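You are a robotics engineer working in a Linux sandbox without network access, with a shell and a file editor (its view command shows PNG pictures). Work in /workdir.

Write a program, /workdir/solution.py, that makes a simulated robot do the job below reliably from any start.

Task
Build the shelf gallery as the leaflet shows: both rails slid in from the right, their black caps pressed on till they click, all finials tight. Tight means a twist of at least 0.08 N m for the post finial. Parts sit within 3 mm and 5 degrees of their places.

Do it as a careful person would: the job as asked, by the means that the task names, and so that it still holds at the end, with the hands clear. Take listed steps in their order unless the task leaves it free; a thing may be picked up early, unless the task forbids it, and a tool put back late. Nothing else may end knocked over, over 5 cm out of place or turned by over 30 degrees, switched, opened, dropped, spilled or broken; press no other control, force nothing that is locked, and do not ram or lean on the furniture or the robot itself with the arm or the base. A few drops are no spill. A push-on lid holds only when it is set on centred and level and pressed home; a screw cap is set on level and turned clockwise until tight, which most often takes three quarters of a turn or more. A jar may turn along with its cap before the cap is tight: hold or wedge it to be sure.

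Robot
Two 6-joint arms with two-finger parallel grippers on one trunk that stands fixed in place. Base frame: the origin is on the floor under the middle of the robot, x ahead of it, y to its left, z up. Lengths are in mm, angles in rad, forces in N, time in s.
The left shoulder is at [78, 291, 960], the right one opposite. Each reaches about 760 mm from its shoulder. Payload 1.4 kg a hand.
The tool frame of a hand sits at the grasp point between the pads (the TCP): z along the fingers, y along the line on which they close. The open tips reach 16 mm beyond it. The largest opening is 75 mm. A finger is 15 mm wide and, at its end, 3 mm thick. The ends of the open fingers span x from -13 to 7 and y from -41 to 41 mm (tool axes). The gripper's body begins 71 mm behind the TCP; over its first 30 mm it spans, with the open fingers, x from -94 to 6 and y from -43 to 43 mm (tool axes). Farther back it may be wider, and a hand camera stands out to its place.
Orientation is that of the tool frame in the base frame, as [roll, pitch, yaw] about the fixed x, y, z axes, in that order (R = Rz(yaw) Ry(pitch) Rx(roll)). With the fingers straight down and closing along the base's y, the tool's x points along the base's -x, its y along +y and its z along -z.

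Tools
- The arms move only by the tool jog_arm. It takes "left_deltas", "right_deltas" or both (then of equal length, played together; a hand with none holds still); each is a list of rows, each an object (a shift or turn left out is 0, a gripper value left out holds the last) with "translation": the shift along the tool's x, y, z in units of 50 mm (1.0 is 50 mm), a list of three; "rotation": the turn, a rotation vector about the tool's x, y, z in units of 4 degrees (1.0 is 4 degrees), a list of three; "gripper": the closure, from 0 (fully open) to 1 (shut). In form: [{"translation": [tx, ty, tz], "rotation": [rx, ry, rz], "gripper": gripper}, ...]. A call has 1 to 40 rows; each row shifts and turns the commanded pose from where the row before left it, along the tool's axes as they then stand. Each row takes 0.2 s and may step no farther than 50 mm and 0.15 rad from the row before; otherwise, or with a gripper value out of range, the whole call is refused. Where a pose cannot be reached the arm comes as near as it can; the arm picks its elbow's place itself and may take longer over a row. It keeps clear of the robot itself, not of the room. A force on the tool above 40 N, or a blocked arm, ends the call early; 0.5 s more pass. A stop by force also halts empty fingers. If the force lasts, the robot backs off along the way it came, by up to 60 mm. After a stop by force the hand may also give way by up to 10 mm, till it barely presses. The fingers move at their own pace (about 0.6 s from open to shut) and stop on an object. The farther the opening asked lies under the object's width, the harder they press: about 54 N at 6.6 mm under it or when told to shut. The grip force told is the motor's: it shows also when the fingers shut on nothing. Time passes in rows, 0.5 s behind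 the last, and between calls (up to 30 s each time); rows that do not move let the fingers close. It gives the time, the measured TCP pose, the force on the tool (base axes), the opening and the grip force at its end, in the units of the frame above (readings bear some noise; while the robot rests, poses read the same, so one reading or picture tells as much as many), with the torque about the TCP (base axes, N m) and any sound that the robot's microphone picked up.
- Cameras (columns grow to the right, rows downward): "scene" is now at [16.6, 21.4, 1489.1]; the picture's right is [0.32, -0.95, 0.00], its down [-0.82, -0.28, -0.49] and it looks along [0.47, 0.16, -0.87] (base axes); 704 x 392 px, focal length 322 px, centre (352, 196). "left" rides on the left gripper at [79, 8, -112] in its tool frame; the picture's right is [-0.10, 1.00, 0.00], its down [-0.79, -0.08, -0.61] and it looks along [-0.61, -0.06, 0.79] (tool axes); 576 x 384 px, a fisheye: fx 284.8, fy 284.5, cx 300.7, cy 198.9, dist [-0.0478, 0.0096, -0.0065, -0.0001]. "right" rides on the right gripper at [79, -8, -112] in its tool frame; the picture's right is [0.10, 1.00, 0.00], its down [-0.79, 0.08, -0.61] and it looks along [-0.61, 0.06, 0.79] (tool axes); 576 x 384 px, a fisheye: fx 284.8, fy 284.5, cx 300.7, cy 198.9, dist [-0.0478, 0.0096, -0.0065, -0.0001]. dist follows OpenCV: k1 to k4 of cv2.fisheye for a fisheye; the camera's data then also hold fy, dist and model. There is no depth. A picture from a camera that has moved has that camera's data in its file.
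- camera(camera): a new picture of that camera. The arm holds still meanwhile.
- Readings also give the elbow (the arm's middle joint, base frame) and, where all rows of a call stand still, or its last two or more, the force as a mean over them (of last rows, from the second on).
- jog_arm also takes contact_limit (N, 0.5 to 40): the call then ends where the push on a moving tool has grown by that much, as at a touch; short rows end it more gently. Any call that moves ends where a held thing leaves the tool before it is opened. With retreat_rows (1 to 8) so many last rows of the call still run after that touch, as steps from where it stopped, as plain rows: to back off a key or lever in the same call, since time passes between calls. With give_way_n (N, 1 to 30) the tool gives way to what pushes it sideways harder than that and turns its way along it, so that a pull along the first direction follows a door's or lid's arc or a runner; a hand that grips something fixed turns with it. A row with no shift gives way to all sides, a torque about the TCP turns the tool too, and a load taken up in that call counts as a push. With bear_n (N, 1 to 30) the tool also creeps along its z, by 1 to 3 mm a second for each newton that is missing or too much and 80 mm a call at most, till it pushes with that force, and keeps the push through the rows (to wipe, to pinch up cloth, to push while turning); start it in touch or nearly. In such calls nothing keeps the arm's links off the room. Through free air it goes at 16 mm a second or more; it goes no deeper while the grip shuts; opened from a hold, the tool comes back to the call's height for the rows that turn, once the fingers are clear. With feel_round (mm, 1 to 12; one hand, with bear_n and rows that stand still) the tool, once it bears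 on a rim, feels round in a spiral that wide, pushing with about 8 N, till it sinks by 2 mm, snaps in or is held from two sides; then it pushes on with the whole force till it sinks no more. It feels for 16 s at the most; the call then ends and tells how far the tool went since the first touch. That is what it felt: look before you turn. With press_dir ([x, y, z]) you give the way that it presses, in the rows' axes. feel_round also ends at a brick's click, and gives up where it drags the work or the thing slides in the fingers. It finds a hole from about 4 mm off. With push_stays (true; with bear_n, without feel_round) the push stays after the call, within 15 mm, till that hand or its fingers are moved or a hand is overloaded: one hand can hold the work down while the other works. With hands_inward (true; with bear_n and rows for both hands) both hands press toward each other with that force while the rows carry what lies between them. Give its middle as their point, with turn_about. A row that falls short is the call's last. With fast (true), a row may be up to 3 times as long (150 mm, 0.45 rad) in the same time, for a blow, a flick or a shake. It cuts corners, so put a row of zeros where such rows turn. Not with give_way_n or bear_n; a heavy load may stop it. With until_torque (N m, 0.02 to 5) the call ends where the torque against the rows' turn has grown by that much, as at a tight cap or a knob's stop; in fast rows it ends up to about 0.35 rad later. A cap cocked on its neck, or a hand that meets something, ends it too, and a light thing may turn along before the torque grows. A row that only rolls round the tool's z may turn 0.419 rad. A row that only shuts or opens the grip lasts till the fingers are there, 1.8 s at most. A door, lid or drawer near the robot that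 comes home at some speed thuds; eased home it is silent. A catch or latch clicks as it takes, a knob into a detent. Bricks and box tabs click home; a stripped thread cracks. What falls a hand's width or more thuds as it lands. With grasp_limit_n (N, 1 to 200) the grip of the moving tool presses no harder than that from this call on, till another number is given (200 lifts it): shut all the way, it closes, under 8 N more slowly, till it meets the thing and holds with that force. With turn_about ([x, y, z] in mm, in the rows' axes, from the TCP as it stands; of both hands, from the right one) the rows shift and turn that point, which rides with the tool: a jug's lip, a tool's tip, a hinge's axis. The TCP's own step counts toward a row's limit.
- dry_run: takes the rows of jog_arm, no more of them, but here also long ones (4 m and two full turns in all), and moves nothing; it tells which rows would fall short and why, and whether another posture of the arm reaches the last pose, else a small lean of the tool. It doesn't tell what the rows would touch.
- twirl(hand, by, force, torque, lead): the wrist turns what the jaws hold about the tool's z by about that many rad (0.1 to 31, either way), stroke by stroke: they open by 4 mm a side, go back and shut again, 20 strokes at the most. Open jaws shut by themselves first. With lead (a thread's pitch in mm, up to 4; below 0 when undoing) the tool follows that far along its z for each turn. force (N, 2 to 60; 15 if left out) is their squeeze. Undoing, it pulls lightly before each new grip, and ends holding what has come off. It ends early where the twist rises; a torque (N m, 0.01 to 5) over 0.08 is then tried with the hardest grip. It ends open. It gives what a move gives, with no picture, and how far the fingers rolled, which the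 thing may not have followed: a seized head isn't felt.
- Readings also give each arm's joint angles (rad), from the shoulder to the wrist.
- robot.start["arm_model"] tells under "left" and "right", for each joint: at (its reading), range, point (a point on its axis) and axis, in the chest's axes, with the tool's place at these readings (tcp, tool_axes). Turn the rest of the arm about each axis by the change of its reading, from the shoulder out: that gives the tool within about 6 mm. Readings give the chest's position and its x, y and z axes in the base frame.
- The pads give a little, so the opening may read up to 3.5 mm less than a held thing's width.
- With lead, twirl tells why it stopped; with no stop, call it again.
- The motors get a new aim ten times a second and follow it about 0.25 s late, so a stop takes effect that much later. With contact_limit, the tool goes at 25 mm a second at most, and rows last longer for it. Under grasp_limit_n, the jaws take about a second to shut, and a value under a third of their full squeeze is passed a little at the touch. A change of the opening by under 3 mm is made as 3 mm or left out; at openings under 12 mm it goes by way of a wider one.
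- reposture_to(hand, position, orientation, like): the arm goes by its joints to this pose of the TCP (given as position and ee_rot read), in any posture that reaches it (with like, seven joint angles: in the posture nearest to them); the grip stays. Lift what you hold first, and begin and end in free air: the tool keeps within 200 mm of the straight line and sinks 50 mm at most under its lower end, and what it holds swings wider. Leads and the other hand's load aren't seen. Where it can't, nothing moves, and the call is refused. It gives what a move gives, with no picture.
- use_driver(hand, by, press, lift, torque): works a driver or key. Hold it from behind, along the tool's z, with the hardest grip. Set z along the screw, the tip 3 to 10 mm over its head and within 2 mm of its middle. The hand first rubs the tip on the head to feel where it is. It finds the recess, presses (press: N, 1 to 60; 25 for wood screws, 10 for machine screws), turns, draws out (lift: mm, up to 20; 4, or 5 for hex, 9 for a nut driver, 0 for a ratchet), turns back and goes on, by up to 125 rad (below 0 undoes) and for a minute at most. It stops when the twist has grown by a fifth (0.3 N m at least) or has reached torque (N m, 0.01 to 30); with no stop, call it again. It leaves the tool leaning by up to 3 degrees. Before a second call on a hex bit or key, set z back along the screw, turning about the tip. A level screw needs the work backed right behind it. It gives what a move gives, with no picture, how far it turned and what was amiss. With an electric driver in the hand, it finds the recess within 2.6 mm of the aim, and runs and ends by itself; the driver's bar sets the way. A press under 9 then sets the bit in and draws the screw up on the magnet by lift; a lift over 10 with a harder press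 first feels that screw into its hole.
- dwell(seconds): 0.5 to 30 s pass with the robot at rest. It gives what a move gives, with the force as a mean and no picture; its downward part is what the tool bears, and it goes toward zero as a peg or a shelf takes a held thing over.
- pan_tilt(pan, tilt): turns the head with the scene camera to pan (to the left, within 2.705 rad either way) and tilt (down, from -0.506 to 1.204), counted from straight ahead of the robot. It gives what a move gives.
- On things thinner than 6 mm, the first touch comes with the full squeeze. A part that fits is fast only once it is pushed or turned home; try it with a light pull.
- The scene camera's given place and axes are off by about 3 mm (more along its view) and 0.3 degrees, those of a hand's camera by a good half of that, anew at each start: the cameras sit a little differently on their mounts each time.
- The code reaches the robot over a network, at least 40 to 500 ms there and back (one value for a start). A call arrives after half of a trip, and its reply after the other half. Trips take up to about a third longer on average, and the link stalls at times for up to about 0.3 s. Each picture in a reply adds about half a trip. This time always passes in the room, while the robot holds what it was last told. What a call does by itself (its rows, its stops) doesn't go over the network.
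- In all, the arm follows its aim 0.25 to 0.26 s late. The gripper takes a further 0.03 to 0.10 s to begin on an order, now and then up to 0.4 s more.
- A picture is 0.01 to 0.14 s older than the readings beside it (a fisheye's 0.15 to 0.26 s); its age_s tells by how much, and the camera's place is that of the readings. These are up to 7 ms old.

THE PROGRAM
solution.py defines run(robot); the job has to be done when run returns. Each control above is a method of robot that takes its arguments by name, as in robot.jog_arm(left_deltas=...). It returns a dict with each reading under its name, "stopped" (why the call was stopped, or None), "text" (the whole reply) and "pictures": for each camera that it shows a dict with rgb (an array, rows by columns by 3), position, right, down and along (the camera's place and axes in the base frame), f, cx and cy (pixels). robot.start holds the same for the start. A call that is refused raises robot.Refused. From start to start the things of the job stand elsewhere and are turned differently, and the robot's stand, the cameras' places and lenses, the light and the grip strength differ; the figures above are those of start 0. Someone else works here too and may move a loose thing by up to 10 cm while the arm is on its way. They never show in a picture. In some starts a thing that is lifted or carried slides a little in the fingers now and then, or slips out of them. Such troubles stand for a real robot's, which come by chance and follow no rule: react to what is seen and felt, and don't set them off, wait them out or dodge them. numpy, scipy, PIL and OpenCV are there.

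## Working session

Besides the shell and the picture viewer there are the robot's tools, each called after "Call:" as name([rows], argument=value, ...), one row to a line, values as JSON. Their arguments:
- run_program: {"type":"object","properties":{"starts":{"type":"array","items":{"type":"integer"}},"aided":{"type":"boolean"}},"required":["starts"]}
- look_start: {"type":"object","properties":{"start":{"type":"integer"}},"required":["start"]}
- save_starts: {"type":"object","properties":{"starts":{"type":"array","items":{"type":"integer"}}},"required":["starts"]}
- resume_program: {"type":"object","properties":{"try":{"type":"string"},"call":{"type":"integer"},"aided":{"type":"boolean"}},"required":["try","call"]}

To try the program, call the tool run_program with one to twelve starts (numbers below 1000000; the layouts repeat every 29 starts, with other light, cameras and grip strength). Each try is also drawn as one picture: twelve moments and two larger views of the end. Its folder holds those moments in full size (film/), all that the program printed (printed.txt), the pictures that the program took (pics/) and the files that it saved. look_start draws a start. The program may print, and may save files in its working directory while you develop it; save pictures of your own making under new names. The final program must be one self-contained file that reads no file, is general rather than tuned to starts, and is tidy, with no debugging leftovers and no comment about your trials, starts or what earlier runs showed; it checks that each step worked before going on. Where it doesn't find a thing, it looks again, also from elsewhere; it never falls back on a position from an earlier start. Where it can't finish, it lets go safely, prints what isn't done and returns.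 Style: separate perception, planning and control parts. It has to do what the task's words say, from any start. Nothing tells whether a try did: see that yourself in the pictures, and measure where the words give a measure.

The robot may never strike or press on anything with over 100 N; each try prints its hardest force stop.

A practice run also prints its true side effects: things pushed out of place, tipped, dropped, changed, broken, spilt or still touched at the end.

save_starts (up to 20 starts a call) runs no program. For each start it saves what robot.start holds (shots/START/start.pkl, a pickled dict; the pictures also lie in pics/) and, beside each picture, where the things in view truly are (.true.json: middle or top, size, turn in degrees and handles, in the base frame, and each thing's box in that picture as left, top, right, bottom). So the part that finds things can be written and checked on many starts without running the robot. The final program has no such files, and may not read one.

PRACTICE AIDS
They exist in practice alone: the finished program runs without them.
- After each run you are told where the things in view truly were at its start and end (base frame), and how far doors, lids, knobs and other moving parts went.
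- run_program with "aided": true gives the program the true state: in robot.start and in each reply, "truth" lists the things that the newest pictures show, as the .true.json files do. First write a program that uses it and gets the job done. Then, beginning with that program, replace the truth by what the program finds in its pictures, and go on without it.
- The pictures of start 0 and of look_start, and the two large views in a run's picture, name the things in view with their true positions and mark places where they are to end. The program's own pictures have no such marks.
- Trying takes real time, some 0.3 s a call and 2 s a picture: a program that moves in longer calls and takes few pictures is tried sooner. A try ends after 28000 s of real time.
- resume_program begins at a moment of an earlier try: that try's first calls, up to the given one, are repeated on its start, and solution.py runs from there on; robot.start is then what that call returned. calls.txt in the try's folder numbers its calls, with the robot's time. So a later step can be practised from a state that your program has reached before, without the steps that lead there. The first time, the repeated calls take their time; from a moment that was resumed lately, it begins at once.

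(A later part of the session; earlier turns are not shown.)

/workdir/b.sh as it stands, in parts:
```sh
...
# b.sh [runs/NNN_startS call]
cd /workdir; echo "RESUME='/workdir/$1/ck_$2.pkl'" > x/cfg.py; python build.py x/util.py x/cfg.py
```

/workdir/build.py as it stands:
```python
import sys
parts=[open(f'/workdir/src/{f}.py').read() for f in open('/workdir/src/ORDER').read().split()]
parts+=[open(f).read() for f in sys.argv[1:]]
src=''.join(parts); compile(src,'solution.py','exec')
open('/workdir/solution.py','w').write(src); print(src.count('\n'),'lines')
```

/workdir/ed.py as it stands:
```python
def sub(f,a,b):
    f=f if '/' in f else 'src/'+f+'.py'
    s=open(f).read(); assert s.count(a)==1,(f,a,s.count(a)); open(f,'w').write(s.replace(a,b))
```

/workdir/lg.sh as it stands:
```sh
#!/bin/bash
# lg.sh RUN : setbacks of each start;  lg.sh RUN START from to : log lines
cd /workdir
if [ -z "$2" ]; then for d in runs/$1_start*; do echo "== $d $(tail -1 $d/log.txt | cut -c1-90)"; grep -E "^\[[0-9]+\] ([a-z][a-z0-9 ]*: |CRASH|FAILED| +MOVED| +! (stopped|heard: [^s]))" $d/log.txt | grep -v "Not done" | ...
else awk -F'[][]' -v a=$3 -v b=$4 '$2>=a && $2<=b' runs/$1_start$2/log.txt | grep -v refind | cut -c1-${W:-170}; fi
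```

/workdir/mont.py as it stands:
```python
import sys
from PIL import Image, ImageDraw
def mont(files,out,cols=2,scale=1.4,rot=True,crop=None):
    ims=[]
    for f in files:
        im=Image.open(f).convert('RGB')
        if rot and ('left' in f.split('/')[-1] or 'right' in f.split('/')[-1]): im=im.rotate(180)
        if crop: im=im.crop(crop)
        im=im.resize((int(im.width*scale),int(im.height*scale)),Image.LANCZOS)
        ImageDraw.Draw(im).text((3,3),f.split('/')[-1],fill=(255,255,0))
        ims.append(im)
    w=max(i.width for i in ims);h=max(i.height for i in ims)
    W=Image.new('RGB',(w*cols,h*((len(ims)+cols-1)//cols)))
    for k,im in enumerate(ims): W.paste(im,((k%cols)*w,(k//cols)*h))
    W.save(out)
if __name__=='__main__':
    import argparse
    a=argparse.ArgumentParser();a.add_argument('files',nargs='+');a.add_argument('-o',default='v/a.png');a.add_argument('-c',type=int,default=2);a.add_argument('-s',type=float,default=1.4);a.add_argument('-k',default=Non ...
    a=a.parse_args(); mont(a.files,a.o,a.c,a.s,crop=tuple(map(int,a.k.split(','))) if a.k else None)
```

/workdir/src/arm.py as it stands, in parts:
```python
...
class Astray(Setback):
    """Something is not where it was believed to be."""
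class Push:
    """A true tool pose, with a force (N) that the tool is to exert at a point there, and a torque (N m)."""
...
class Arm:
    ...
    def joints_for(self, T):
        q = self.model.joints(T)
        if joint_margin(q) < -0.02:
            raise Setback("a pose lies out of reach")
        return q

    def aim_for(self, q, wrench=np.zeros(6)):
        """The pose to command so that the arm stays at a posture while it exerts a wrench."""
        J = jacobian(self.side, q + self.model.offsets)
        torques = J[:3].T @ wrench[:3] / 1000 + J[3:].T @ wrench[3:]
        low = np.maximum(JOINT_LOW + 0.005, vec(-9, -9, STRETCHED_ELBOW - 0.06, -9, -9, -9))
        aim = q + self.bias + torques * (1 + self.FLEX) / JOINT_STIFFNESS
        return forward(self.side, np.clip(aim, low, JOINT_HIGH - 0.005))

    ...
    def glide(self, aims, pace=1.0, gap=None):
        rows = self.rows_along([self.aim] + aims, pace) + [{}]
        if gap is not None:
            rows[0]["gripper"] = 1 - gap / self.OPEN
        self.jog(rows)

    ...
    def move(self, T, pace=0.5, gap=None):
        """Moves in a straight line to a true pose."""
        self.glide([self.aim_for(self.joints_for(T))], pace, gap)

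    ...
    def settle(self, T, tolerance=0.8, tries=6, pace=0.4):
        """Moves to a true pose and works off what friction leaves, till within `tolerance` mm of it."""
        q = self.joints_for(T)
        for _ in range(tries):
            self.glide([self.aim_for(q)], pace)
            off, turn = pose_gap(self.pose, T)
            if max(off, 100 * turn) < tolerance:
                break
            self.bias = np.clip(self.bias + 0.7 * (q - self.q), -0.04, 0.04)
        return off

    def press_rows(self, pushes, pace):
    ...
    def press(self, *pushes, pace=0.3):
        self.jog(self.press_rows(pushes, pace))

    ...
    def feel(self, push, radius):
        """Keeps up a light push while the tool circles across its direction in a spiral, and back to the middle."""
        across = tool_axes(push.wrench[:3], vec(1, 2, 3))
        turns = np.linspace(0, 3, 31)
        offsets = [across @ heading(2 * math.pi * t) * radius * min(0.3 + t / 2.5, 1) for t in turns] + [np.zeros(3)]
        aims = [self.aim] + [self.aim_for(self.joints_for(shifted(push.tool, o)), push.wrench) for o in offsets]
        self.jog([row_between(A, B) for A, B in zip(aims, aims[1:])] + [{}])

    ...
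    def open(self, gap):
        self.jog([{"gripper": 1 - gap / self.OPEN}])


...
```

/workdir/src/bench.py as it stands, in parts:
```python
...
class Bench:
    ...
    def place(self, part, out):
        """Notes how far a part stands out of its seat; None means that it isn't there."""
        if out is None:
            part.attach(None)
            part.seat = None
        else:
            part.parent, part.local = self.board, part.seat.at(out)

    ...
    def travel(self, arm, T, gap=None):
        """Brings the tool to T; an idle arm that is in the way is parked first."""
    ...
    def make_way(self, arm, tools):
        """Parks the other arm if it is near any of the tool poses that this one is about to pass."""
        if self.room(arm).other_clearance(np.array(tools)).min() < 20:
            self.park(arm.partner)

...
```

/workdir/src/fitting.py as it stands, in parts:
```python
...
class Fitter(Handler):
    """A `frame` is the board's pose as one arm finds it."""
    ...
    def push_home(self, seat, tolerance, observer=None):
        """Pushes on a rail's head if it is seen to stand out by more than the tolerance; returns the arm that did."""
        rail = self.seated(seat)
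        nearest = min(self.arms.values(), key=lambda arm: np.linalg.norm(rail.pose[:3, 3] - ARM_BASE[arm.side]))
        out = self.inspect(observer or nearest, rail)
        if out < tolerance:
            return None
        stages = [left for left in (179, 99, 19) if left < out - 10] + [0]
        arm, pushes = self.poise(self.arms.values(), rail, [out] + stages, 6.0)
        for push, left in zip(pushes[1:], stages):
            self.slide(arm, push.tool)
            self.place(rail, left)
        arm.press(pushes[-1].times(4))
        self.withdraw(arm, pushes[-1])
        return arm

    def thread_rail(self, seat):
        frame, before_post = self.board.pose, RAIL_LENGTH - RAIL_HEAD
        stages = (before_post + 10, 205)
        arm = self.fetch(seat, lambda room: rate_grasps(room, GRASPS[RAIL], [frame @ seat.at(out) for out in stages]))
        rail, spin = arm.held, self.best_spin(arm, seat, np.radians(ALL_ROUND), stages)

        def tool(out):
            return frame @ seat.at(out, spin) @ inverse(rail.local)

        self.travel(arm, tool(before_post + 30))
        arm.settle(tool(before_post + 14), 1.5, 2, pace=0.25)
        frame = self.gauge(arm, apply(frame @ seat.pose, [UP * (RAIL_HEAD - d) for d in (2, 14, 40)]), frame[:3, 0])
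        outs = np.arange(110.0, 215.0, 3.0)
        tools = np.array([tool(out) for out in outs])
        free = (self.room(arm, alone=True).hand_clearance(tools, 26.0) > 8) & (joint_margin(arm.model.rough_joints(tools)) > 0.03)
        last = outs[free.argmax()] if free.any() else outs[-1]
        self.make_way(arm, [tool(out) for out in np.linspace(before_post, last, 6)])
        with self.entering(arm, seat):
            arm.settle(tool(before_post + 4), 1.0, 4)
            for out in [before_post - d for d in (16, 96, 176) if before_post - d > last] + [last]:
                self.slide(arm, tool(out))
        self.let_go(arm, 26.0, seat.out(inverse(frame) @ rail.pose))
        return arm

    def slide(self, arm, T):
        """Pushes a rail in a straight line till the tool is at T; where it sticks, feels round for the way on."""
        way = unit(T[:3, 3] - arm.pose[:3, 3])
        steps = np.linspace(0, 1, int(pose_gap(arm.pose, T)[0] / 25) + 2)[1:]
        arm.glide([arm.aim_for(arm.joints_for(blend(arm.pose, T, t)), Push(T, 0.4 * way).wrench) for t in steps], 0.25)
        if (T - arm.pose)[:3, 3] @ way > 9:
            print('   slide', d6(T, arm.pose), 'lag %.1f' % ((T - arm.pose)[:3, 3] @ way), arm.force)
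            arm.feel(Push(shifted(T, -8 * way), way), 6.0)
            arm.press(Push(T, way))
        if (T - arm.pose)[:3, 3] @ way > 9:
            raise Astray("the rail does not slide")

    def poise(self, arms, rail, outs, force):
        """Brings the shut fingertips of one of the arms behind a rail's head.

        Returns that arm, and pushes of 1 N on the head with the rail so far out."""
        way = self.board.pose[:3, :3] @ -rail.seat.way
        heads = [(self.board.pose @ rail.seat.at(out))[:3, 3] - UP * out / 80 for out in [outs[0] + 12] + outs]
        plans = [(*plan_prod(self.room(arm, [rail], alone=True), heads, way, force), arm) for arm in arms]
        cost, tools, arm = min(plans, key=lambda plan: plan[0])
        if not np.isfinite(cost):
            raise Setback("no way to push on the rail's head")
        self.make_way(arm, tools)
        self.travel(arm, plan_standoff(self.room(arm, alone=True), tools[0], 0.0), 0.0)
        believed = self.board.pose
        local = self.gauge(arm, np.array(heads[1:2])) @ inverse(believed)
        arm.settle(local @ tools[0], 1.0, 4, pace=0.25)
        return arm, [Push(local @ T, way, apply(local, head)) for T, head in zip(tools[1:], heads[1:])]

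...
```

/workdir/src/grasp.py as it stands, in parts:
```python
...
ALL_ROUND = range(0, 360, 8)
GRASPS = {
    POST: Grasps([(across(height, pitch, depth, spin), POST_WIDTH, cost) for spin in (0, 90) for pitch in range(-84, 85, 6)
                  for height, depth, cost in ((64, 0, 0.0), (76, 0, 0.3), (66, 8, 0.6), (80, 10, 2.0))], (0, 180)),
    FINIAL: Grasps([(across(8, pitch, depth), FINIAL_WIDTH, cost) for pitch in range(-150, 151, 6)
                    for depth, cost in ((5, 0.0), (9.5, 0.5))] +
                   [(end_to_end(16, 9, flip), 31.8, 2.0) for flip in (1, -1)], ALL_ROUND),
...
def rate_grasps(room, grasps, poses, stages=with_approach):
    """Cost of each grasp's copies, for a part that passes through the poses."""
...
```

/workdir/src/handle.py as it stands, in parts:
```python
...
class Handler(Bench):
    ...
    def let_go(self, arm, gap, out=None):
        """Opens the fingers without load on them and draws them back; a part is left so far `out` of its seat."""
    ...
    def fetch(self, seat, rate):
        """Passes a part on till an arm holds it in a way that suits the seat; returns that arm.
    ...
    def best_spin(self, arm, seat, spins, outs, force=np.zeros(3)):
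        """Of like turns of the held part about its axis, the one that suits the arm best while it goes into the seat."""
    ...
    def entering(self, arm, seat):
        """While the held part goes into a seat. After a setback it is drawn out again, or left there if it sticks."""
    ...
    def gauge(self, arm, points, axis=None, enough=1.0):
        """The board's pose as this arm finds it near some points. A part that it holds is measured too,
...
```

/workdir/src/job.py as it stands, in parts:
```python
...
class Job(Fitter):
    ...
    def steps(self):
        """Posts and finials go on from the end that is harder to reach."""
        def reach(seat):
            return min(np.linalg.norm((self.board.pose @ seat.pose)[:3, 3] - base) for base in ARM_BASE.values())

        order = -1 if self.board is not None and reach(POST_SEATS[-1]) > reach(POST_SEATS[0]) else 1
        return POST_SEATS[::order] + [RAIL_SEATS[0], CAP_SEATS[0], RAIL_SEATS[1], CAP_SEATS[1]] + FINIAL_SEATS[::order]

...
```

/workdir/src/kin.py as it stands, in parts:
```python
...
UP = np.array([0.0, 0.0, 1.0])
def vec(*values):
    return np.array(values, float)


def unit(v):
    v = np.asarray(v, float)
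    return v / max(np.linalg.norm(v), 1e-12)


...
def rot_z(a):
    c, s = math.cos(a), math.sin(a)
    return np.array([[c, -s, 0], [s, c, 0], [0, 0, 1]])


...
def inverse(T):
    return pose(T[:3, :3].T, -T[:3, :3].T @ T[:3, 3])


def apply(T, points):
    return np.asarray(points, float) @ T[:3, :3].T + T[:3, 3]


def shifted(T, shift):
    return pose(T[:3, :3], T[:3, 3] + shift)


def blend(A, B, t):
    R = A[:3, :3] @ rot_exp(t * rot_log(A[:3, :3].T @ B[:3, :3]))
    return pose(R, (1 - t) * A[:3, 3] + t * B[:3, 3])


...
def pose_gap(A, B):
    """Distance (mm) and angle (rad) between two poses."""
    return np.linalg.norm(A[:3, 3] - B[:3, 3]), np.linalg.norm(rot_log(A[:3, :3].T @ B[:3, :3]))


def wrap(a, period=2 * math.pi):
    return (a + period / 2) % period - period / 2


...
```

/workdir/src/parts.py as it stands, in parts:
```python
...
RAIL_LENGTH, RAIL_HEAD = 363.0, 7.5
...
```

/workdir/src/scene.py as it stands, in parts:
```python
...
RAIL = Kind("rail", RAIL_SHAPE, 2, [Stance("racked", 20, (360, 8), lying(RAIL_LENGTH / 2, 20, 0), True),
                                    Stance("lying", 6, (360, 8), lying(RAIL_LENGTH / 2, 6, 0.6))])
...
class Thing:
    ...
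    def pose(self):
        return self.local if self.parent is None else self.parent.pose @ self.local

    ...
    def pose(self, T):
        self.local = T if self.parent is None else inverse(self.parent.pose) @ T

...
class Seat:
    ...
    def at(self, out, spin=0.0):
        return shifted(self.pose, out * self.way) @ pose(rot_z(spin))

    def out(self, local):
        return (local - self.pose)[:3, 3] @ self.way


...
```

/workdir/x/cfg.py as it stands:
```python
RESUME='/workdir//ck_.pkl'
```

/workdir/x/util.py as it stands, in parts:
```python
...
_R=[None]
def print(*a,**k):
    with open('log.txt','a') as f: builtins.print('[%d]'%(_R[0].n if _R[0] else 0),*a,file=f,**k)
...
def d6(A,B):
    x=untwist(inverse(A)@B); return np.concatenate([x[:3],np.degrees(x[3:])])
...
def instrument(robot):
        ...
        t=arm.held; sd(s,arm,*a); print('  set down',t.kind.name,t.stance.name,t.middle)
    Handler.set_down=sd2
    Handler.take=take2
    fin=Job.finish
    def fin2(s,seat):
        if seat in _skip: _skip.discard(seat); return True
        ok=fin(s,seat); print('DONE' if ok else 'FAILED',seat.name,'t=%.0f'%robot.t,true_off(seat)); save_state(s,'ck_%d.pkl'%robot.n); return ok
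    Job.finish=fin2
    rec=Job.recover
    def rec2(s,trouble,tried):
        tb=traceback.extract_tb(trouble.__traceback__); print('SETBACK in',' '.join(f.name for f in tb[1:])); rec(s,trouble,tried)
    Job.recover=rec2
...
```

```bash
cd /workdir; N=9 ./lg.sh 036; cat runs/036_start29/printed.txt | tail -5; tail -3 runs/036_start29/calls.txt
```

```text
== runs/036_start29 [288]     #14 refind_board r board 0.90/910 [ 4.9 -1.   0.7  0.1  0.1 -2.7] cams 0.5 0.4 0
[208]    ! stopped in row 8 (left hand): the held thing left the tool; the commanded pose is now the measured one
[210] post 3: the post slipped out of the fingers
== runs/036_start31 [1855] The shelf gallery is built.
[143]    ! stopped in row 12 (left hand): the held thing left the tool; the commanded pose is now the measured one
[145] post 5: the post slipped out of the fingers
[355] post 2: the post did not go into its socket
[527] upper rail: the rail is not where it was
[660] upper rail: the rail does not slide
[741] upper rail: the rail does not slide
[1193] finial 3: no loose finial is to be seen
== runs/036_start33 [1898] The shelf gallery is built.
[357] lower rail: the lower rail is not to be seen in its place
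[480] lower rail: the lower rail is not to be seen in its place
[629] upper rail: no loose rail is to be seen
[1041]    MOVED finial 6.8 [-7.3 -0.4 -3.4 -0.1  5.2 -0. ]
[1232]    ! stopped in row 6 (right hand): the held thing left the tool; the commanded pose is now the measured one
[1234] finial 3: the finial slipped out of the fingers
== runs/036_start34 [1102] Not done: cap of the lower rail, upper rail, cap of the upper rail, finial 1, finia
[159] post 1: the post did not go into its socket
[180] post 1: the post did not go into its socket
[440]    ! stopped in row 34 (left hand): the held thing left the tool; the commanded pose is now the measured one
[442] lower rail: the rail slipped out of the fingers
[616] cap of the lower rail: a cap had to be drawn nearer first
[695]    MOVED cap 9.0 [ 1.9  9.  -0.6  1.1  0.  -0. ]
[716] cap of the lower rail: the fingers missed the cap
[798]    MOVED cap 7.8 [-0.3  7.5  3.4  2.1 -0.   0. ]
[798] cap of the lower rail: the cap is not where it was
== runs/036_start35 [1001] Not done: upper rail, cap of the upper rail, finial 5, finial 4, finial 3, finial 2
[457] upper rail: the rail does not slide
[538] upper rail: the rail does not slide
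[678] upper rail: the rail does not slide
[762] upper rail: the rail does not slide
[902] upper rail: the rail does not slide
[985] upper rail: the rail does not slide
[985] FAILED upper rail t=2050 TRUE [  1.8  -0.8 -32.5] yaw -89 tilt 90 board [402.0, 193.0]
== runs/036_start36 [1823] The shelf gallery is built.
[113]    ! stopped in row 9 (left hand): the held thing left the tool; the commanded pose is now the measured one
[115] post 3: the post slipped out of the fingers
[392]    MOVED cap 11.5 [ -1.  -12.   -1.9  -3.3   0.    0. ]
[494] upper rail: the rail does not slide
[575] upper rail: the rail does not slide
[657] upper rail: the rail does not slide
[738] upper rail: the rail does not slide
== runs/036_start37 [1274] Not done: finial 3, finial 2, finial 1
[40]    MOVED finial 7.1 [ 2.5 -1.8  6.2  1.5 -0.1  0.1]
[47]    ! stopped in row 25 (right hand): the held thing left the tool; the commanded pose is now the measured one
[49] gathering: the finial slipped out of the fingers
[834] finial 3: no clear way for the left arm
[837] finial 3: no clear way for the left arm
[970] finial 3: the finial does not go over its stud
[1042] finial 3: the finial does not go over its stud
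[1177] finial 3: the finial does not go over its stud
[1253] finial 3: the finial does not go over its stud
== runs/036_start39 [1704] The shelf gallery is built.
[135]    MOVED post 6.4 [-0.  -5.8 -0.1  0.8 -0.6 -9. ]
[358] upper rail: the rail does not slide
[504] finial 5: the finial is not where it was
[1124] finial 2: a pose lies out of reach
[1199] finial 2: the finial does not go over its stud
[1309]    MOVED finial 6.2 [ 2.3  3.2  4.2 -1.5  1.6 -0. ]
== runs/036_start41 [760] Not done: post 1, lower rail, cap of the lower rail, upper rail, cap of the upper ra
[235] post 2: the post is not where it was
[348] post 1: no way to bring a post to its place
[426] post 1: no loose post is to be seen
[508] post 1: the post is not where it was
[590]    MOVED post 10.0 [-10.1   0.8  -0.1  -0.4   0.1  -0.4]
[590] post 1: the post is not where it was
[668] post 1: no loose post is to be seen
[750] post 1: the post is not where it was
[750] FAILED post 1 t=1103 TRUE [79.8  0.6  0.4] yaw 0 tilt 0 board [408.0, 150.0]
== runs/036_start45 [1894] The shelf gallery is built.
[65] post 5: the post did not go into its socket
[218]    MOVED post 10.0 [ 2.2  0.2 -9.5  0.1  0.9 -0.2]
[404] upper rail: the rail does not slide
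[485] upper rail: the rail does not slide
[614] upper rail: the rail does not slide
[671]    MOVED rail 9.0 [15.2  0.3 -5.5  0.2 -6.7 -0. ]
[684] upper rail: the rail does not slide
[796]    MOVED rail 6.9 [ 3.   0.5 -4.2  0.   0.7  0.1]
[806]    ! stopped in row 9 (right hand): the held thing left the tool; the commanded pose is now the measured one
== runs/036_start54 [782] Not done: lower rail, cap of the lower rail, upper rail, cap of the upper rail, fini
[256] post 4: the post did not go into its socket
[380] lower rail: the lower rail is not to be seen in its place
[459] lower rail: the lower rail is not to be seen in its place
[538] lower rail: the lower rail is not to be seen in its place
[617] lower rail: the lower rail is not to be seen in its place
[696] lower rail: the lower rail is not to be seen in its place
[775] lower rail: the lower rail is not to be seen in its place
[775] FAILED lower rail t=1449 TRUE [178.5 -21.5 -15.2] yaw -90 tilt 91 board [547.0, 262.0]
== runs/036_start55 [343] DONE post 3 t=657 TRUE [-0.2 -0.   0.4] yaw 0 tilt 0 board [525.0, 183.0]
[195]    ! stopped in row 10 (left hand): the held thing left the tool; the commanded pose is now the measured one
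[197] post 4: the post slipped out of the fingers
[331]    MOVED post 15.7 [  3.6  -0.1 -15.1  -0.2   1.1  -0.2]
286 405.0 s jog_arm
287 405.8 s reposture_to
288 405.9 s camera
```

```bash
cd /workdir && ./lg.sh 036 36 455 580; ./lg.sh 036 39 335 460 | grep -v sight_in_seat; ./lg.sh 036 35 430 460
```

```text
[467]     #40 sight_held r board 0.78/320 [ 0.9  0.2 -0.1 -0.1  0.2 -0. ] rail 0.78/246 [ 1.6  0.1 -0.5 -0.  -0.3 -0.2] cams 0.6 1.2
[467]     # held err [-0.2 -2.  -0.2]
[475]    slide [ 9.9  0.1 -2.8 -0.4  0.6  0.5] lag 10.0 [-1.4 -4.1 -2.6]
[478]    slide [23.5 -1.4 -2.6 -1.   1.9  1.5] lag 23.6 [ 0.  -6.8 -1.6]
[494] upper rail: the rail does not slide
[494] SETBACK in <lambda> fit_rail thread_rail slide
[536] SURVEY {'board': 1, 'post holder': 1, 'rail rest': 1, 'cap rest': 1, 'rail': 2, 'post': 5, 'finial': 4, 'cap': 2} board [460.7  97. ] -83.8
[551]     #43 sight_held r board 0.85/248 [ 0.5  0.7 -0.6 -0.   0.1  0.1] rail 0.82/156 [-0.2  0.1  0.1 -0.  -1.6 -0. ] cams 1.7 0.7
[551]     # held err [-1.6 -1.7  0.7]
[559]    slide [28.9 -3.2 -3.7 -0.8  3.   1.4] lag 28.8 [ 0.  -7.9  0.2]
[575] upper rail: the rail does not slide
[575] SETBACK in <lambda> fit_rail thread_rail slide
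[342]    slide [24.5 -0.9 -3.8 -0.9  3.7  1.4] lag 24.6 [-1.2 -7.5 -1.4]
[358] upper rail: the rail does not slide
[358] SETBACK in <lambda> fit_rail thread_rail slide
[400] SURVEY {'board': 1, 'post holder': 1, 'rail rest': 1, 'cap rest': 1, 'rail': 2, 'post': 5, 'finial': 4, 'cap': 2} board [445.8  95.8] -88.2
[415]     #39 sight_held r board 0.83/254 [-1.8 -1.8 -1.   0.   0.3 -0.1] rail 0.77/164 [-1.1  0.   0.9 -0.1 -3.5  0.1] cams 3.7 1.8
[415]     # held err [-0.3 -0.4  0.6]
[431]   inspect upper rail 170.8 TRUE [  0.5   1.2 -32.5] yaw -90 tilt 90 board [445.0, 99.0]
[435]     #45 gauge r board 0.69/171 [ 0.8  3.  -2.9  0.1  0.1  0. ] cams
[448]   inspect upper rail -0.1 TRUE [ 0.4  0.2 -0.5] yaw -90 tilt 90 board [445.0, 99.0]
[448] DONE upper rail t=972 TRUE [ 0.4  0.2 -0.5] yaw -90 tilt 90 board [445.0, 99.0]
[448]   take cap lying [348.4 318.8 745.9] left lean 30 (np.float64(15.2),)
[452]     #49 sight_lying l cap 0.94/29 [-3.3 -2.2 -0.1 -0.   0.   0.2] cams
[458]    grip [ 0.3  0.3  1.1 -0.2  0.   0.1] gap 14.5
[431]     #39 sight_held r board 0.85/394 [ 0.4  1.6 -0.7 -0.2  0.2 -0.1] rail 0.72/138 [ 0.6  0.1 -1.2 -0.1 -0.9  0. ] cams 0.4 1.9
[431]     # held err [ 3.4  3.9 -0.4]
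[441]    slide [26.3  1.1 -3.  -0.8  3.2  1.6] lag 26.3 [ 0.4 -7.6 -2.5]
[457] upper rail: the rail does not slide
[457] SETBACK in <lambda> fit_rail thread_rail slide
```

```bash
cd /workdir && ls runs/036_start36/ck_* runs/036_start35/ck_*; python - <<'E'
from ed import sub
sub('x/util.py',"    rec=Job.recover\n","""    if 'EXTRA' in globals(): EXTRA(robot)
    rec=Job.recover
""")
open('x/extra.py','w').write('''
def true_local(names):
    s=_R[0]; B=pose(rot_z(math.radians(s.board['yaw'])),vec(*s.board['centre'])-12*UP)
    return [(t['name'][-6:],apply(inverse(B),t['centre']).round(1).tolist(),round(wrap(t['yaw']-s.board['yaw'],180)),t.get('tilt')) for t in s.truth if any(n in t['name'] for n in names) and np.abs(apply(inverse(B),t['centre'])[1]+45)<30]
def EXTRA(robot):
    sl=Fitter.slide
    def sl2(s,arm,T):
        way = unit(T[:3, 3] - arm.pose[:3, 3]); A=arm.pose
        for t in np.linspace(0,1,int(pose_gap(A,T)[0]/10)+2)[1:]:
            P=blend(A,T,t); arm.glide([arm.aim_for(arm.joints_for(P), Push(T, 0.4 * way).wrench)],0.25)
            print('tip x %.0f'%apply(inverse(s.board.pose)@arm.held.pose,UP*RAIL_LENGTH)[0],(arm.pose-P)[:3,3]@s.board.pose[:3,:3],d6(P,arm.pose)[3:],arm.force@s.board.pose[:3,:3])
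            if (P-arm.pose)[:3,3]@way>12:
                for c in ('scene','left','right'): robot.camera(camera=c); print(c,robot.pics,true_local(['post','rail']))
                raise SystemError
    Fitter.slide=sl2
''')
E
cat > bx.sh <<'E'
#!/bin/bash
cd /workdir; echo "RESUME='/workdir/$1/ck_$2.pkl'" > x/cfg.py; python build.py x/util.py x/cfg.py x/extra.py
E
chmod +x bx.sh; grep DONE runs/036_start36/log.txt | head -8 | cut -c1-60
```

```text
runs/036_start35/ck_131.pkl
runs/036_start35/ck_162.pkl
runs/036_start35/ck_193.pkl
runs/036_start35/ck_225.pkl
runs/036_start35/ck_258.pkl
runs/036_start35/ck_286.pkl
runs/036_start35/ck_348.pkl
runs/036_start35/ck_36.pkl
runs/036_start35/ck_403.pkl
runs/036_start35/ck_985.pkl
runs/036_start36/ck_101.pkl
runs/036_start36/ck_1093.pkl
runs/036_start36/ck_1270.pkl
runs/036_start36/ck_1425.pkl
runs/036_start36/ck_1610.pkl
runs/036_start36/ck_1767.pkl
runs/036_start36/ck_229.pkl
runs/036_start36/ck_263.pkl
runs/036_start36/ck_329.pkl
runs/036_start36/ck_36.pkl
runs/036_start36/ck_388.pkl
runs/036_start36/ck_442.pkl
runs/036_start36/ck_67.pkl
runs/036_start36/ck_884.pkl
runs/036_start36/ck_944.pkl
[67] DONE post 5 t=127 TRUE [-0.   2.2  0.4] yaw 1 tilt 0 bo
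[101] DONE post 4 t=184 TRUE [0.2 0.9 0.4] yaw 0 tilt 0 boar
[229] DONE post 3 t=381 TRUE [0.6 0.6 0.4] yaw 0 tilt 0 boar
[263] DONE post 2 t=460 TRUE [-0.   0.4  0.4] yaw 1 tilt 0 b
[329] DONE post 1 t=632 TRUE [ 0.2 -0.9  0.4] yaw 0 tilt 0 b
[388] DONE lower rail t=817 TRUE [ 0.5  0.3 -0.2] yaw -90 ti
[442] DONE cap of the lower rail t=952 TRUE [-25.1  -0.7  -0
[884] DONE upper rail t=1784 TRUE [ 0.9  0.2 -0.5] yaw -90 t
```

```bash
cd /workdir && ./bx.sh runs/036_start36 442
```

```text
2755 lines
```

Call:
resume_program(try="036_start36", call=442, aided=true)

```text
start 36: the program ran to its end; ended at 1040 s after 53 calls; force stops 0; side effects: gal rail1 is still touched; picture: runs/037_start36/film.png
truly, at the start (base frame, mm): oak shelf board middle [479.0, 65.0, 742.0], turned -83.0 degrees; gallery post middle [239.0, 232.0, 778.0], turned -12.0 degrees; gallery post middle [571.0, 387.0, 778.0], turned -61.0 degrees; gallery post middle [327.0, 203.0, 778.0], turned 49.0 degrees; gallery post middle [634.0, 494.0, 778.0], turned -70.0 degrees; gallery post middle [502.0, 363.0, 740.0], turned -158.0 degrees; gallery rail middle [267.0, -32.0, 750.0], turned 180.0 degrees; gallery rail middle [317.0, -32.0, 750.0], turned 180.0 degrees; post finial middle [390.0, -233.0, 740.0], turned -32.0 degrees; post finial middle [323.0, -286.0, 740.0], turned 123.0 degrees; post finial middle [532.0, -394.0, 740.0], turned -84.0 degrees; post finial middle [565.0, -215.0, 740.0], turned -83.0 degrees; post finial middle [465.0, -229.0, 740.0], turned 37.0 degrees; rail end cap middle [265.0, 293.0, 746.0], turned -179.0 degrees; rail end cap middle [315.0, 294.0, 746.0], turned -179.0 degrees; rail rest middle [292.0, -35.0, 740.0],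 turned -90.0 degrees
truly, at the end (base frame, mm): oak shelf board middle [479.0, 66.0, 742.0], turned -83.0 degrees; gallery post middle [445.0, -19.0, 785.0], turned -83.0 degrees; gallery post middle [414.0, 219.0, 785.0], turned -83.0 degrees; gallery post middle [454.0, -96.0, 787.0], turned -83.0 degrees; gallery post middle [435.0, 62.0, 786.0], turned -83.0 degrees; gallery post middle [425.0, 139.0, 785.0], turned -82.0 degrees; gallery rail middle [433.0, 67.0, 776.0], turned -174.0 degrees; gallery rail middle [455.0, -120.0, 811.0], turned -180.0 degrees; post finial middle [390.0, -233.0, 740.0], turned -32.0 degrees; post finial middle [323.0, -286.0, 740.0], turned 123.0 degrees; post finial middle [565.0, -215.0, 740.0], turned -83.0 degrees; post finial middle [465.0, -229.0, 740.0], turned 37.0 degrees; rail end cap middle [410.0, 244.0, 775.0], turned -178.0 degrees; rail end cap middle [326.0, 295.0, 746.0], turned -176.0 degrees; rail rest middle [290.0, -36.0, 740.0], turned -89.0 degrees; post holder middle [392.0, 420.0, 742.0], turned -122.0 degrees
```

```bash
cd /workdir && tail -32 runs/037_start36/log.txt | grep -v "^ " | cut -c1-420; python mont.py $(ls -t runs/037_start36/pics/*.png | sort | tail -2) -o v/a.png -c 2 -s 1
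```

```text
SystemError
```

View /workdir/v/a.png

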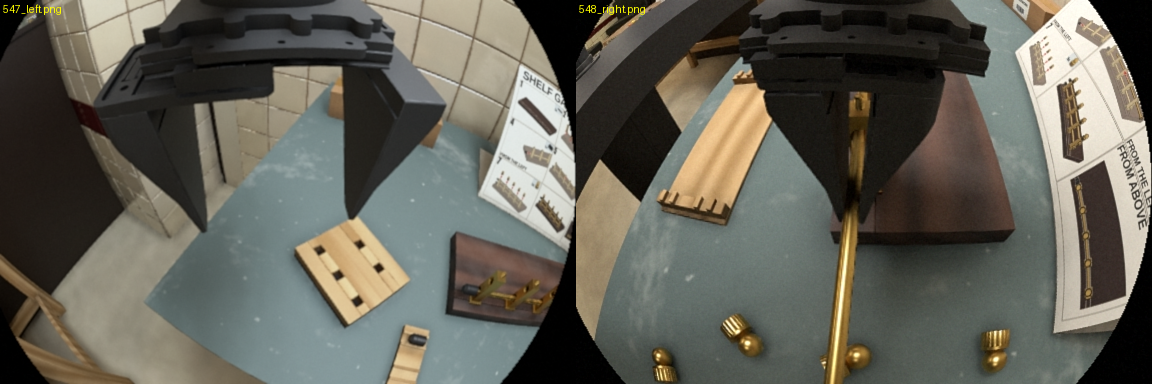

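```bash
cd /workdir && grep -E "tip x|scene|left|right" runs/037_start36/log.txt | tail -24 | cut -c1-520; python mont.py runs/037_start36/my_*sight_held* -o v/a.png -c 1 -s 1
```

```text
[442]   take rail racked [303.2 -32.4 750.6] right lean 0 (np.float64(7.8),)
[473] tip x 161 [-1.   1.3  0.1] [ 0.2 -0.2 -0.1] [-0.3  0.7 -1.6]
[474] tip x 150 [-1.6  0.5  0.6] [ 0.3 -0.3 -0.1] [-1.   0.7 -1.8]
[475] tip x 139 [-2.   0.6 -0. ] [ 0.1 -0.  -0.1] [-0.8  0.4 -2.8]
[476] tip x 129 [-1.5  0.9  0.2] [ 0.2  0.  -0.1] [-0.1  0.7 -2.7]
[477] tip x 119 [-1.6  0.4  0.5] [ 0.1  0.1 -0.2] [ 0.   0.8 -1.8]
[478] tip x 109 [-2.   0.3  0.6] [ 0.3  0.1 -0.2] [ 0.9  0.6 -0.6]
[479] tip x 99 [-2.  -0.4  0.9] [ 0.4 -0.2 -0. ] [-0.3 -0.4 -1. ]
[480] tip x 90 [-2.  -0.5  1.8] [ 0.5  0.1 -0. ] [-0.  -1.  -1.7]
[481] tip x 80 [-2.2 -0.3  2. ] [ 0.7  0.2 -0.2] [ 0.6 -0.2 -1. ]
[482] tip x 72 [-0.1 -0.   2.2] [ 0.5  0.1 -0. ] [ 1.1 -0.4 -2. ]
[483] tip x 63 [ 1.1 -0.   1.6] [0.1 0.2 0.2] [ 0.1  1.8 -2.8]
[484] tip x 53 [ 0.5 -0.6  1.9] [0.2 0.3 0.1] [ 0.7 -0.8 -2.8]
[485] tip x 42 [-0.3 -0.4  1.5] [0.5 0.3 0.2] [ 1.1 -0.8 -3. ]
[486] tip x 31 [-0.7  0.2  1.8] [0.5 0.3 0.1] [-0.  -1.  -2.2]
[487] tip x 21 [-0.7 -0.3  2.3] [0.6 0.4 0.1] [ 0.2 -0.2 -2.4]
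[488] tip x 12 [0.1 0.2 1.6] [ 0.6 -0.1  0.1] [ 0.1 -0.5 -1.8]
[489] tip x 3 [ 1.  -0.   2.5] [0.5 0.1 0.3] [ 1.6 -0.1 -2.1]
[490] tip x 1 [ 8.5 -0.5  2.8] [0.1 0.7 0.8] [ 3.3 -1.6 -2.2]
[491] tip x 1 [ 9.6 -1.3  1.2] [-0.1  0.9  0.5] [ 3.5  0.8 -3. ]
[492] tip x 1 [19.2 -3.1  1.5] [-0.3  2.4  1.1] [ 5.4 -4.5 -3. ]
[493] scene 6 [('y post', [80.2, -44.1, 55.0], 0, 1), ('y post', [-159.8, -45.9, 55.0], 0, 0), ('y post', [157.7, -44.6, 57.0], 0, 4), ('y post', [-1.4, -44.2, 56.0], 0, 4), ('y post', [-79.0, -44.7, 55.0], 1, 0), ('y rail', [-6.6, -45.5, 46.0], 89, 90), ('y rail', [181.7, -46.5, 81.0], 83, 91), ('finial', [291.1, -49.8, 10.0], -60, 96), ('nd cap', [-185.1, -46.8, 45.0], 85, 90)]
[494] left 7 [('y post', [80.2, -44.1, 55.0], 0, 1), ('y post', [-159.8, -45.9, 55.0], 0, 0), ('y post', [157.7, -44.6, 57.0], 0, 4), ('y post', [-1.4, -44.2, 56.0], 0, 4), ('y post', [-79.0, -44.7, 55.0], 1, 0), ('y rail', [-6.6, -45.5, 46.0], 89, 90), ('y rail', [181.7, -46.5, 81.0], 83, 91), ('finial', [291.1, -49.8, 10.0], -60, 96), ('nd cap', [-185.1, -46.8, 45.0], 85, 90)]
[495] right 8 [('y post', [80.2, -44.1, 55.0], 0, 1), ('y post', [-159.8, -45.9, 55.0], 0, 0), ('y post', [157.7, -44.6, 57.0], 0, 4), ('y post', [-1.4, -44.2, 56.0], 0, 4), ('y post', [-79.0, -44.7, 55.0], 1, 0), ('y rail', [-6.6, -45.5, 46.0], 89, 90), ('y rail', [181.7, -46.5, 81.0], 83, 91), ('finial', [291.1, -49.8, 10.0], -60, 96), ('nd cap', [-185.1, -46.8, 45.0], 85, 90), ('holder', [-362.0, -43.2, 12.0], -39, 0)]
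```

```bash
cd /workdir && python - <<'E'
from ed import sub
s=open('src/fitting.py').read()
a=s.index('    def thread_rail'); b=s.index('    def poise')
s=s[:a]+'''    def thread_rail(self, seat):
        """Two posts bear the rail when it is let go; beyond them it finds the holes better by itself."""
        frame, before_post = self.board.pose, RAIL_LENGTH - RAIL_HEAD
        stages = (before_post + 10, before_post - 151)
        arm = self.fetch(seat, lambda room: rate_grasps(room, GRASPS[RAIL], [frame @ seat.at(out) for out in stages]))
        rail, spin = arm.held, self.best_spin(arm, seat, np.radians(ALL_ROUND), stages)

        def tool(out):
            return frame @ seat.at(out, spin) @ inverse(rail.local)

        self.travel(arm, tool(before_post + 30))
        arm.settle(tool(before_post + 14), 1.5, 2, pace=0.25)
        frame = self.gauge(arm, apply(frame @ seat.pose, [UP * (RAIL_HEAD - d) for d in (2, 14, 40)]), frame[:3, 0])
        self.make_way(arm, [tool(out) for out in np.linspace(*stages, 6)])
        with self.entering(arm, seat):
            arm.settle(tool(before_post + 4), 1.0, 4)
            self.slide(arm, tool(before_post + 4), tool(stages[1]))
        self.let_go(arm, 26.0, seat.out(inverse(frame) @ rail.pose))
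        return arm

    def slide(self, arm, start, end):
        """Pushes a rail along in steps too short to move the board; where it sticks, eases off and feels round."""
        way = unit((end - start)[:3, 3])
        for share in np.linspace(0, 1, int(pose_gap(start, end)[0] / 12) + 2)[1:]:
            T = blend(start, end, share)
            for radius in (2.0, 4.0, 6.0, None):
                arm.press(Push(T, 0.4 * way), pace=0.25)
                lag = (T - arm.pose)[:3, 3] @ way
                if lag < 7:
                    break
                print('   slide', d6(T, arm.pose), 'lag %.1f' % lag, arm.force, share)
                if radius is None:
                    raise Astray("the rail does not slide")
                arm.move(shifted(T, -(lag + 8) * way), 0.25)
                arm.feel(Push(shifted(T, -lag * way), 0.7 * way), radius)
            arm.trim(shifted(T, -lag * way))

'''+s[b:]
open('src/fitting.py','w').write(s)
sub('fitting','''        stages = [left for left in (179, 99, 19) if left < out - 10] + [0]
        arm, pushes = self.poise(self.arms.values(), rail, [out] + stages, 6.0)
        for push, left in zip(pushes[1:], stages):
            self.slide(arm, push.tool)
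            self.place(rail, left)
''','''        stages = [left for left in (150, 75) if left < out - 20] + [0]
        arm, pushes = self.poise(self.arms.values(), rail, [out] + stages, 6.0)
        for start, end, left in zip(pushes, pushes[1:], stages):
            self.slide(arm, start.tool, end.tool)
            self.place(rail, left)
''')
sub('arm','''            self.bias = np.clip(self.bias + 0.7 * (q - self.q), -0.04, 0.04)
        return off
''','''            self.trim(T, 0.7)
        return off

    def trim(self, T, share=0.3):
        """Lets later moves make up for a share of how far the tool is off T."""
        self.bias = np.clip(self.bias + share * (self.joints_for(T) - self.q), -0.04, 0.04)
''')
E
./lg.sh 036 33 335 360; ./lg.sh 036 54 352 460 | head -30; python mont.py runs/036_start29/film.png -o v/a.png -s 0.8
```

```text
[339]     #26 sight_in_seat r board 0.81/163 [-1.  -2.2 -0.  -0.2  0.2 -0.2] rail's head 0.16/19 [ 0.1  0.1 -0.2  0.   0.  -0. ] cams
[339]     #27 sight_in_seat r board 0.80/164 [-2.4 -1.9 -1.4  0.   0.2 -0.5] rail's head 0.71/19 [-1.5 -1.2 -0.2  0.1 -0.1  0.1] cams
[339]     #28 sight_in_seat r board 0.81/162 [-1.2 -2.2 -0.1 -0.2  0.2 -0.2] rail's head 0.00/19 [0. 0. 0. 0. 0. 0.] cams
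[339]     #29 sight_in_seat r board 0.81/163 [-1.  -2.2  0.  -0.2  0.2 -0.1] rail's head 0.17/19 [ 0.2  0.2 -0.1 -0.   0.  -0. ] cams
[339]     #30 sight_in_seat r board 0.81/162 [-1.2 -2.2 -0.1 -0.2  0.2 -0.2] rail's head 0.00/19 [0. 0. 0. 0. 0. 0.] cams
[339]   inspect lower rail 206.2 TRUE [  32.9 -163.3  -25.2] yaw 65 tilt 90 board [503.0, 129.0]
[343]     #31 gauge r board 0.87/44 [-2.6 -1.8 -1.4  0.   0.  -0.3] cams
[357]     #32 sight_in_seat r board 0.80/528 [ 0.4  0.8  1.3 -0.2  0.1 -0.1] rail's head 0.27/9 [ 0.   0.   2.7 -0.   0.  -0. ] cams
[357]     #33 sight_in_seat r board 0.79/538 [ 0.4  0.8  1.3 -0.2  0.1 -0.1] rail's head 0.02/19 [-0.1 -0.1  0.   0.  -0.   0. ] cams
[357]     #34 sight_in_seat r board 0.79/538 [ 0.4  0.8  1.3 -0.2  0.1 -0.1] rail's head 0.01/19 [-0.1 -0.1 -0.   0.  -0.   0. ] cams
[357]   inspect lower rail NONE TRUE [147.2   2.   -0.2] yaw -89 tilt 90 board [503.0, 129.0]
[357] lower rail: the lower rail is not to be seen in its place
[357] SETBACK in <lambda> fit_rail push_home insp2 inspect
[361]     #25 sight_in_seat l board 0.80/108 [-5.  -1.1  0.5  0.  -0.  -0. ] rail's head 0.15/19 [-0.2  0.2  0.2 -0.  -0.  -0. ] cams
[361]     #26 sight_in_seat l board 0.80/108 [-4.5 -1.   0.7  0.1  0.  -0.1] rail's head 0.00/22 [0. 0. 0. 0. 0. 0.] cams
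[361]     #27 sight_in_seat l board 0.80/108 [-4.5 -1.1  0.7  0.1  0.  -0.1] rail's head 0.14/19 [ 0.1 -0.   0.5 -0.  -0.   0. ] cams
[361]     #28 sight_in_seat l board 0.80/108 [-3.7 -1.   1.   0.2  0.1 -0.3] rail's head 0.46/19 [ 0.5 -0.4  2.   0.1  0.   0. ] cams
[361]     #29 sight_in_seat l board 0.80/108 [-4.  -1.   0.9  0.1  0.  -0.3] rail's head 0.03/19 [ 0.3 -0.2 -0.   0.   0.   0. ] cams
[361]   inspect lower rail 177.0 TRUE [178.5 -21.5 -15.2] yaw -90 tilt 91 board [547.0, 262.0]
[365]     #30 gauge l board 0.61/285 [-5.3 -5.   1.6  0.2  0.3  0.7] cams
[380]     #31 sight_in_seat l board 0.78/358 [-5.1  0.3  1.4  0.2 -0.1  0.9] rail's head 0.39/8 [-0.1  0.1  4.1  0.  -0.  -0. ] cams
[380]     #32 sight_in_seat l board 0.79/368 [-5.2  0.3  1.4  0.2 -0.1  0.9] rail's head 0.18/19 [ 0.  -0.  -0.1  0.   0.  -0. ] cams
[380]     #33 sight_in_seat l board 0.79/362 [-5.2  0.2  1.4  0.2 -0.1  0.9] rail's head 0.25/19 [ 0.1 -0.1 -3.1 -0.  -0.   0. ] cams
[380]   inspect lower rail NONE TRUE [178.5 -21.5 -15.2] yaw -90 tilt 91 board [547.0, 262.0]
[380] lower rail: the lower rail is not to be seen in its place
[380] SETBACK in <lambda> fit_rail push_home insp2 inspect
[458]     #36 sight_in_seat l board 0.84/1450 [-0.  -0.1  0.9  0.2 -0.   0. ] rail's head 0.56/9 [-0.   0.1  7.1 -0.   0.   0. ] cams 0.9 1.1 0.5
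[458]     #37 sight_in_seat l board 0.84/1435 [-0.1 -0.1  0.9  0.2 -0.   0. ] rail's head 0.33/20 [ 0.1 -0.   5.8  0.  -0.   0. ] cams 0.9 1.1 0.4
[458]     #38 sight_in_seat l board 0.84/1442 [-0.  -0.1  0.9  0.2 -0.   0. ] rail's head 0.23/25 [ 0.  -0.2  0.4 -0.   0.   0. ] cams 0.9 1.1 0.4
[458] SURVEY {'board': 1, 'post holder': 1, 'rail rest': 1, 'cap rest': 1, 'rail': 2, 'post': 5, 'finial': 5, 'cap': 2} board [550.7 259.9] 103.5
[459]     #39 sight_in_seat l board 0.88/260 [ 1.8  0.1 -0.5  0.4 -0.  -0.1] rail's head 0.00/0 [0. 0. 0. 0. 0. 0.] cams
[459]     #40 sight_in_seat l board 0.88/260 [ 1.8  0.1 -0.5  0.4 -0.  -0.1] rail's head 0.00/0 [0. 0. 0. 0. 0. 0.] cams
[459]     #41 sight_in_seat l board 0.88/260 [ 1.8  0.1 -0.5  0.4 -0.  -0.1] rail's head 0.00/0 [0. 0. 0. 0. 0. 0.] cams
[459]   inspect lower rail NONE TRUE [178.5 -21.5 -15.2] yaw -90 tilt 91 board [547.0, 262.0]
[459] lower rail: the lower rail is not to be seen in its place
[459] SETBACK in <lambda> fit_rail push_home insp2 inspect
```

```bash
cd /workdir && ./lg.sh 036 54 300 358 | grep -v sight_in; python mont.py runs/036_start54/my_024* runs/036_start54/my_028* runs/036_start54/my_030* runs/036_start33/my_027* runs/036_start33/my_032* -o v/a.png -c 3 -s 0.9; ls runs/036_start54/my_02*
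```

```text
[307]     #20 sight_held l board 0.84/760 [-13.6  -1.3   0.3   0.2   0.2   2.1] post 0.79/117 [ 2.5 -0.1 -1.8 -0.2 -0.5  0. ] cams 1.1
[307]     # held err [-0.6 -1.6 -0. ]
[312]    post [-0.2 -2.3  4.8 -0.7 -0.1  0.1]
[319]   inspect post 5 1.0 TRUE [1.1 0.6 0.4] yaw 1 tilt 0 board [547.0, 262.0]
[319] DONE post 5 t=708 TRUE [1.1 0.6 0.4] yaw 1 tilt 0 board [547.0, 262.0]
[319]   take rail racked [353.6 100.7 749.6] left lean 22 (np.float64(7.8),)
[327]     #23 sight_lying l rail 0.75/164 [-1.3 -1.  -0.5  0.1  0.  -0.1] cams
[331]    grip [-0.6  0.3 -0.9  0.2 -0.1 -0.2] gap 7.0
[344]     #24 sight_held l board 0.83/393 [-3.7 -1.3 -1.8 -0.2  0.1  0.5] rail 0.69/123 [ 1.5 -0.4  1.1  0.3  1.6  0.4] cams 2.4
[344]     # held err [-1.4  1.6  0.4]
[349]    slide [-15.    0.9   1.8  -0.1  -2.   -0.9] lag 14.7 [-0.9  3.6 -0.7]
runs/036_start54/my_020_sight_held_post.jpg
runs/036_start54/my_021_sight_in_seat_post.jpg
runs/036_start54/my_022_sight_in_seat_post.jpg
runs/036_start54/my_023_sight_lying_rail.jpg
runs/036_start54/my_024_sight_held_rail.jpg
runs/036_start54/my_025_sight_in_seat_rails_head.jpg
runs/036_start54/my_026_sight_in_seat_rails_head.jpg
runs/036_start54/my_027_sight_in_seat_rails_head.jpg
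runs/036_start54/my_028_sight_in_seat_rails_head.jpg
runs/036_start54/my_029_sight_in_seat_rails_head.jpg
```

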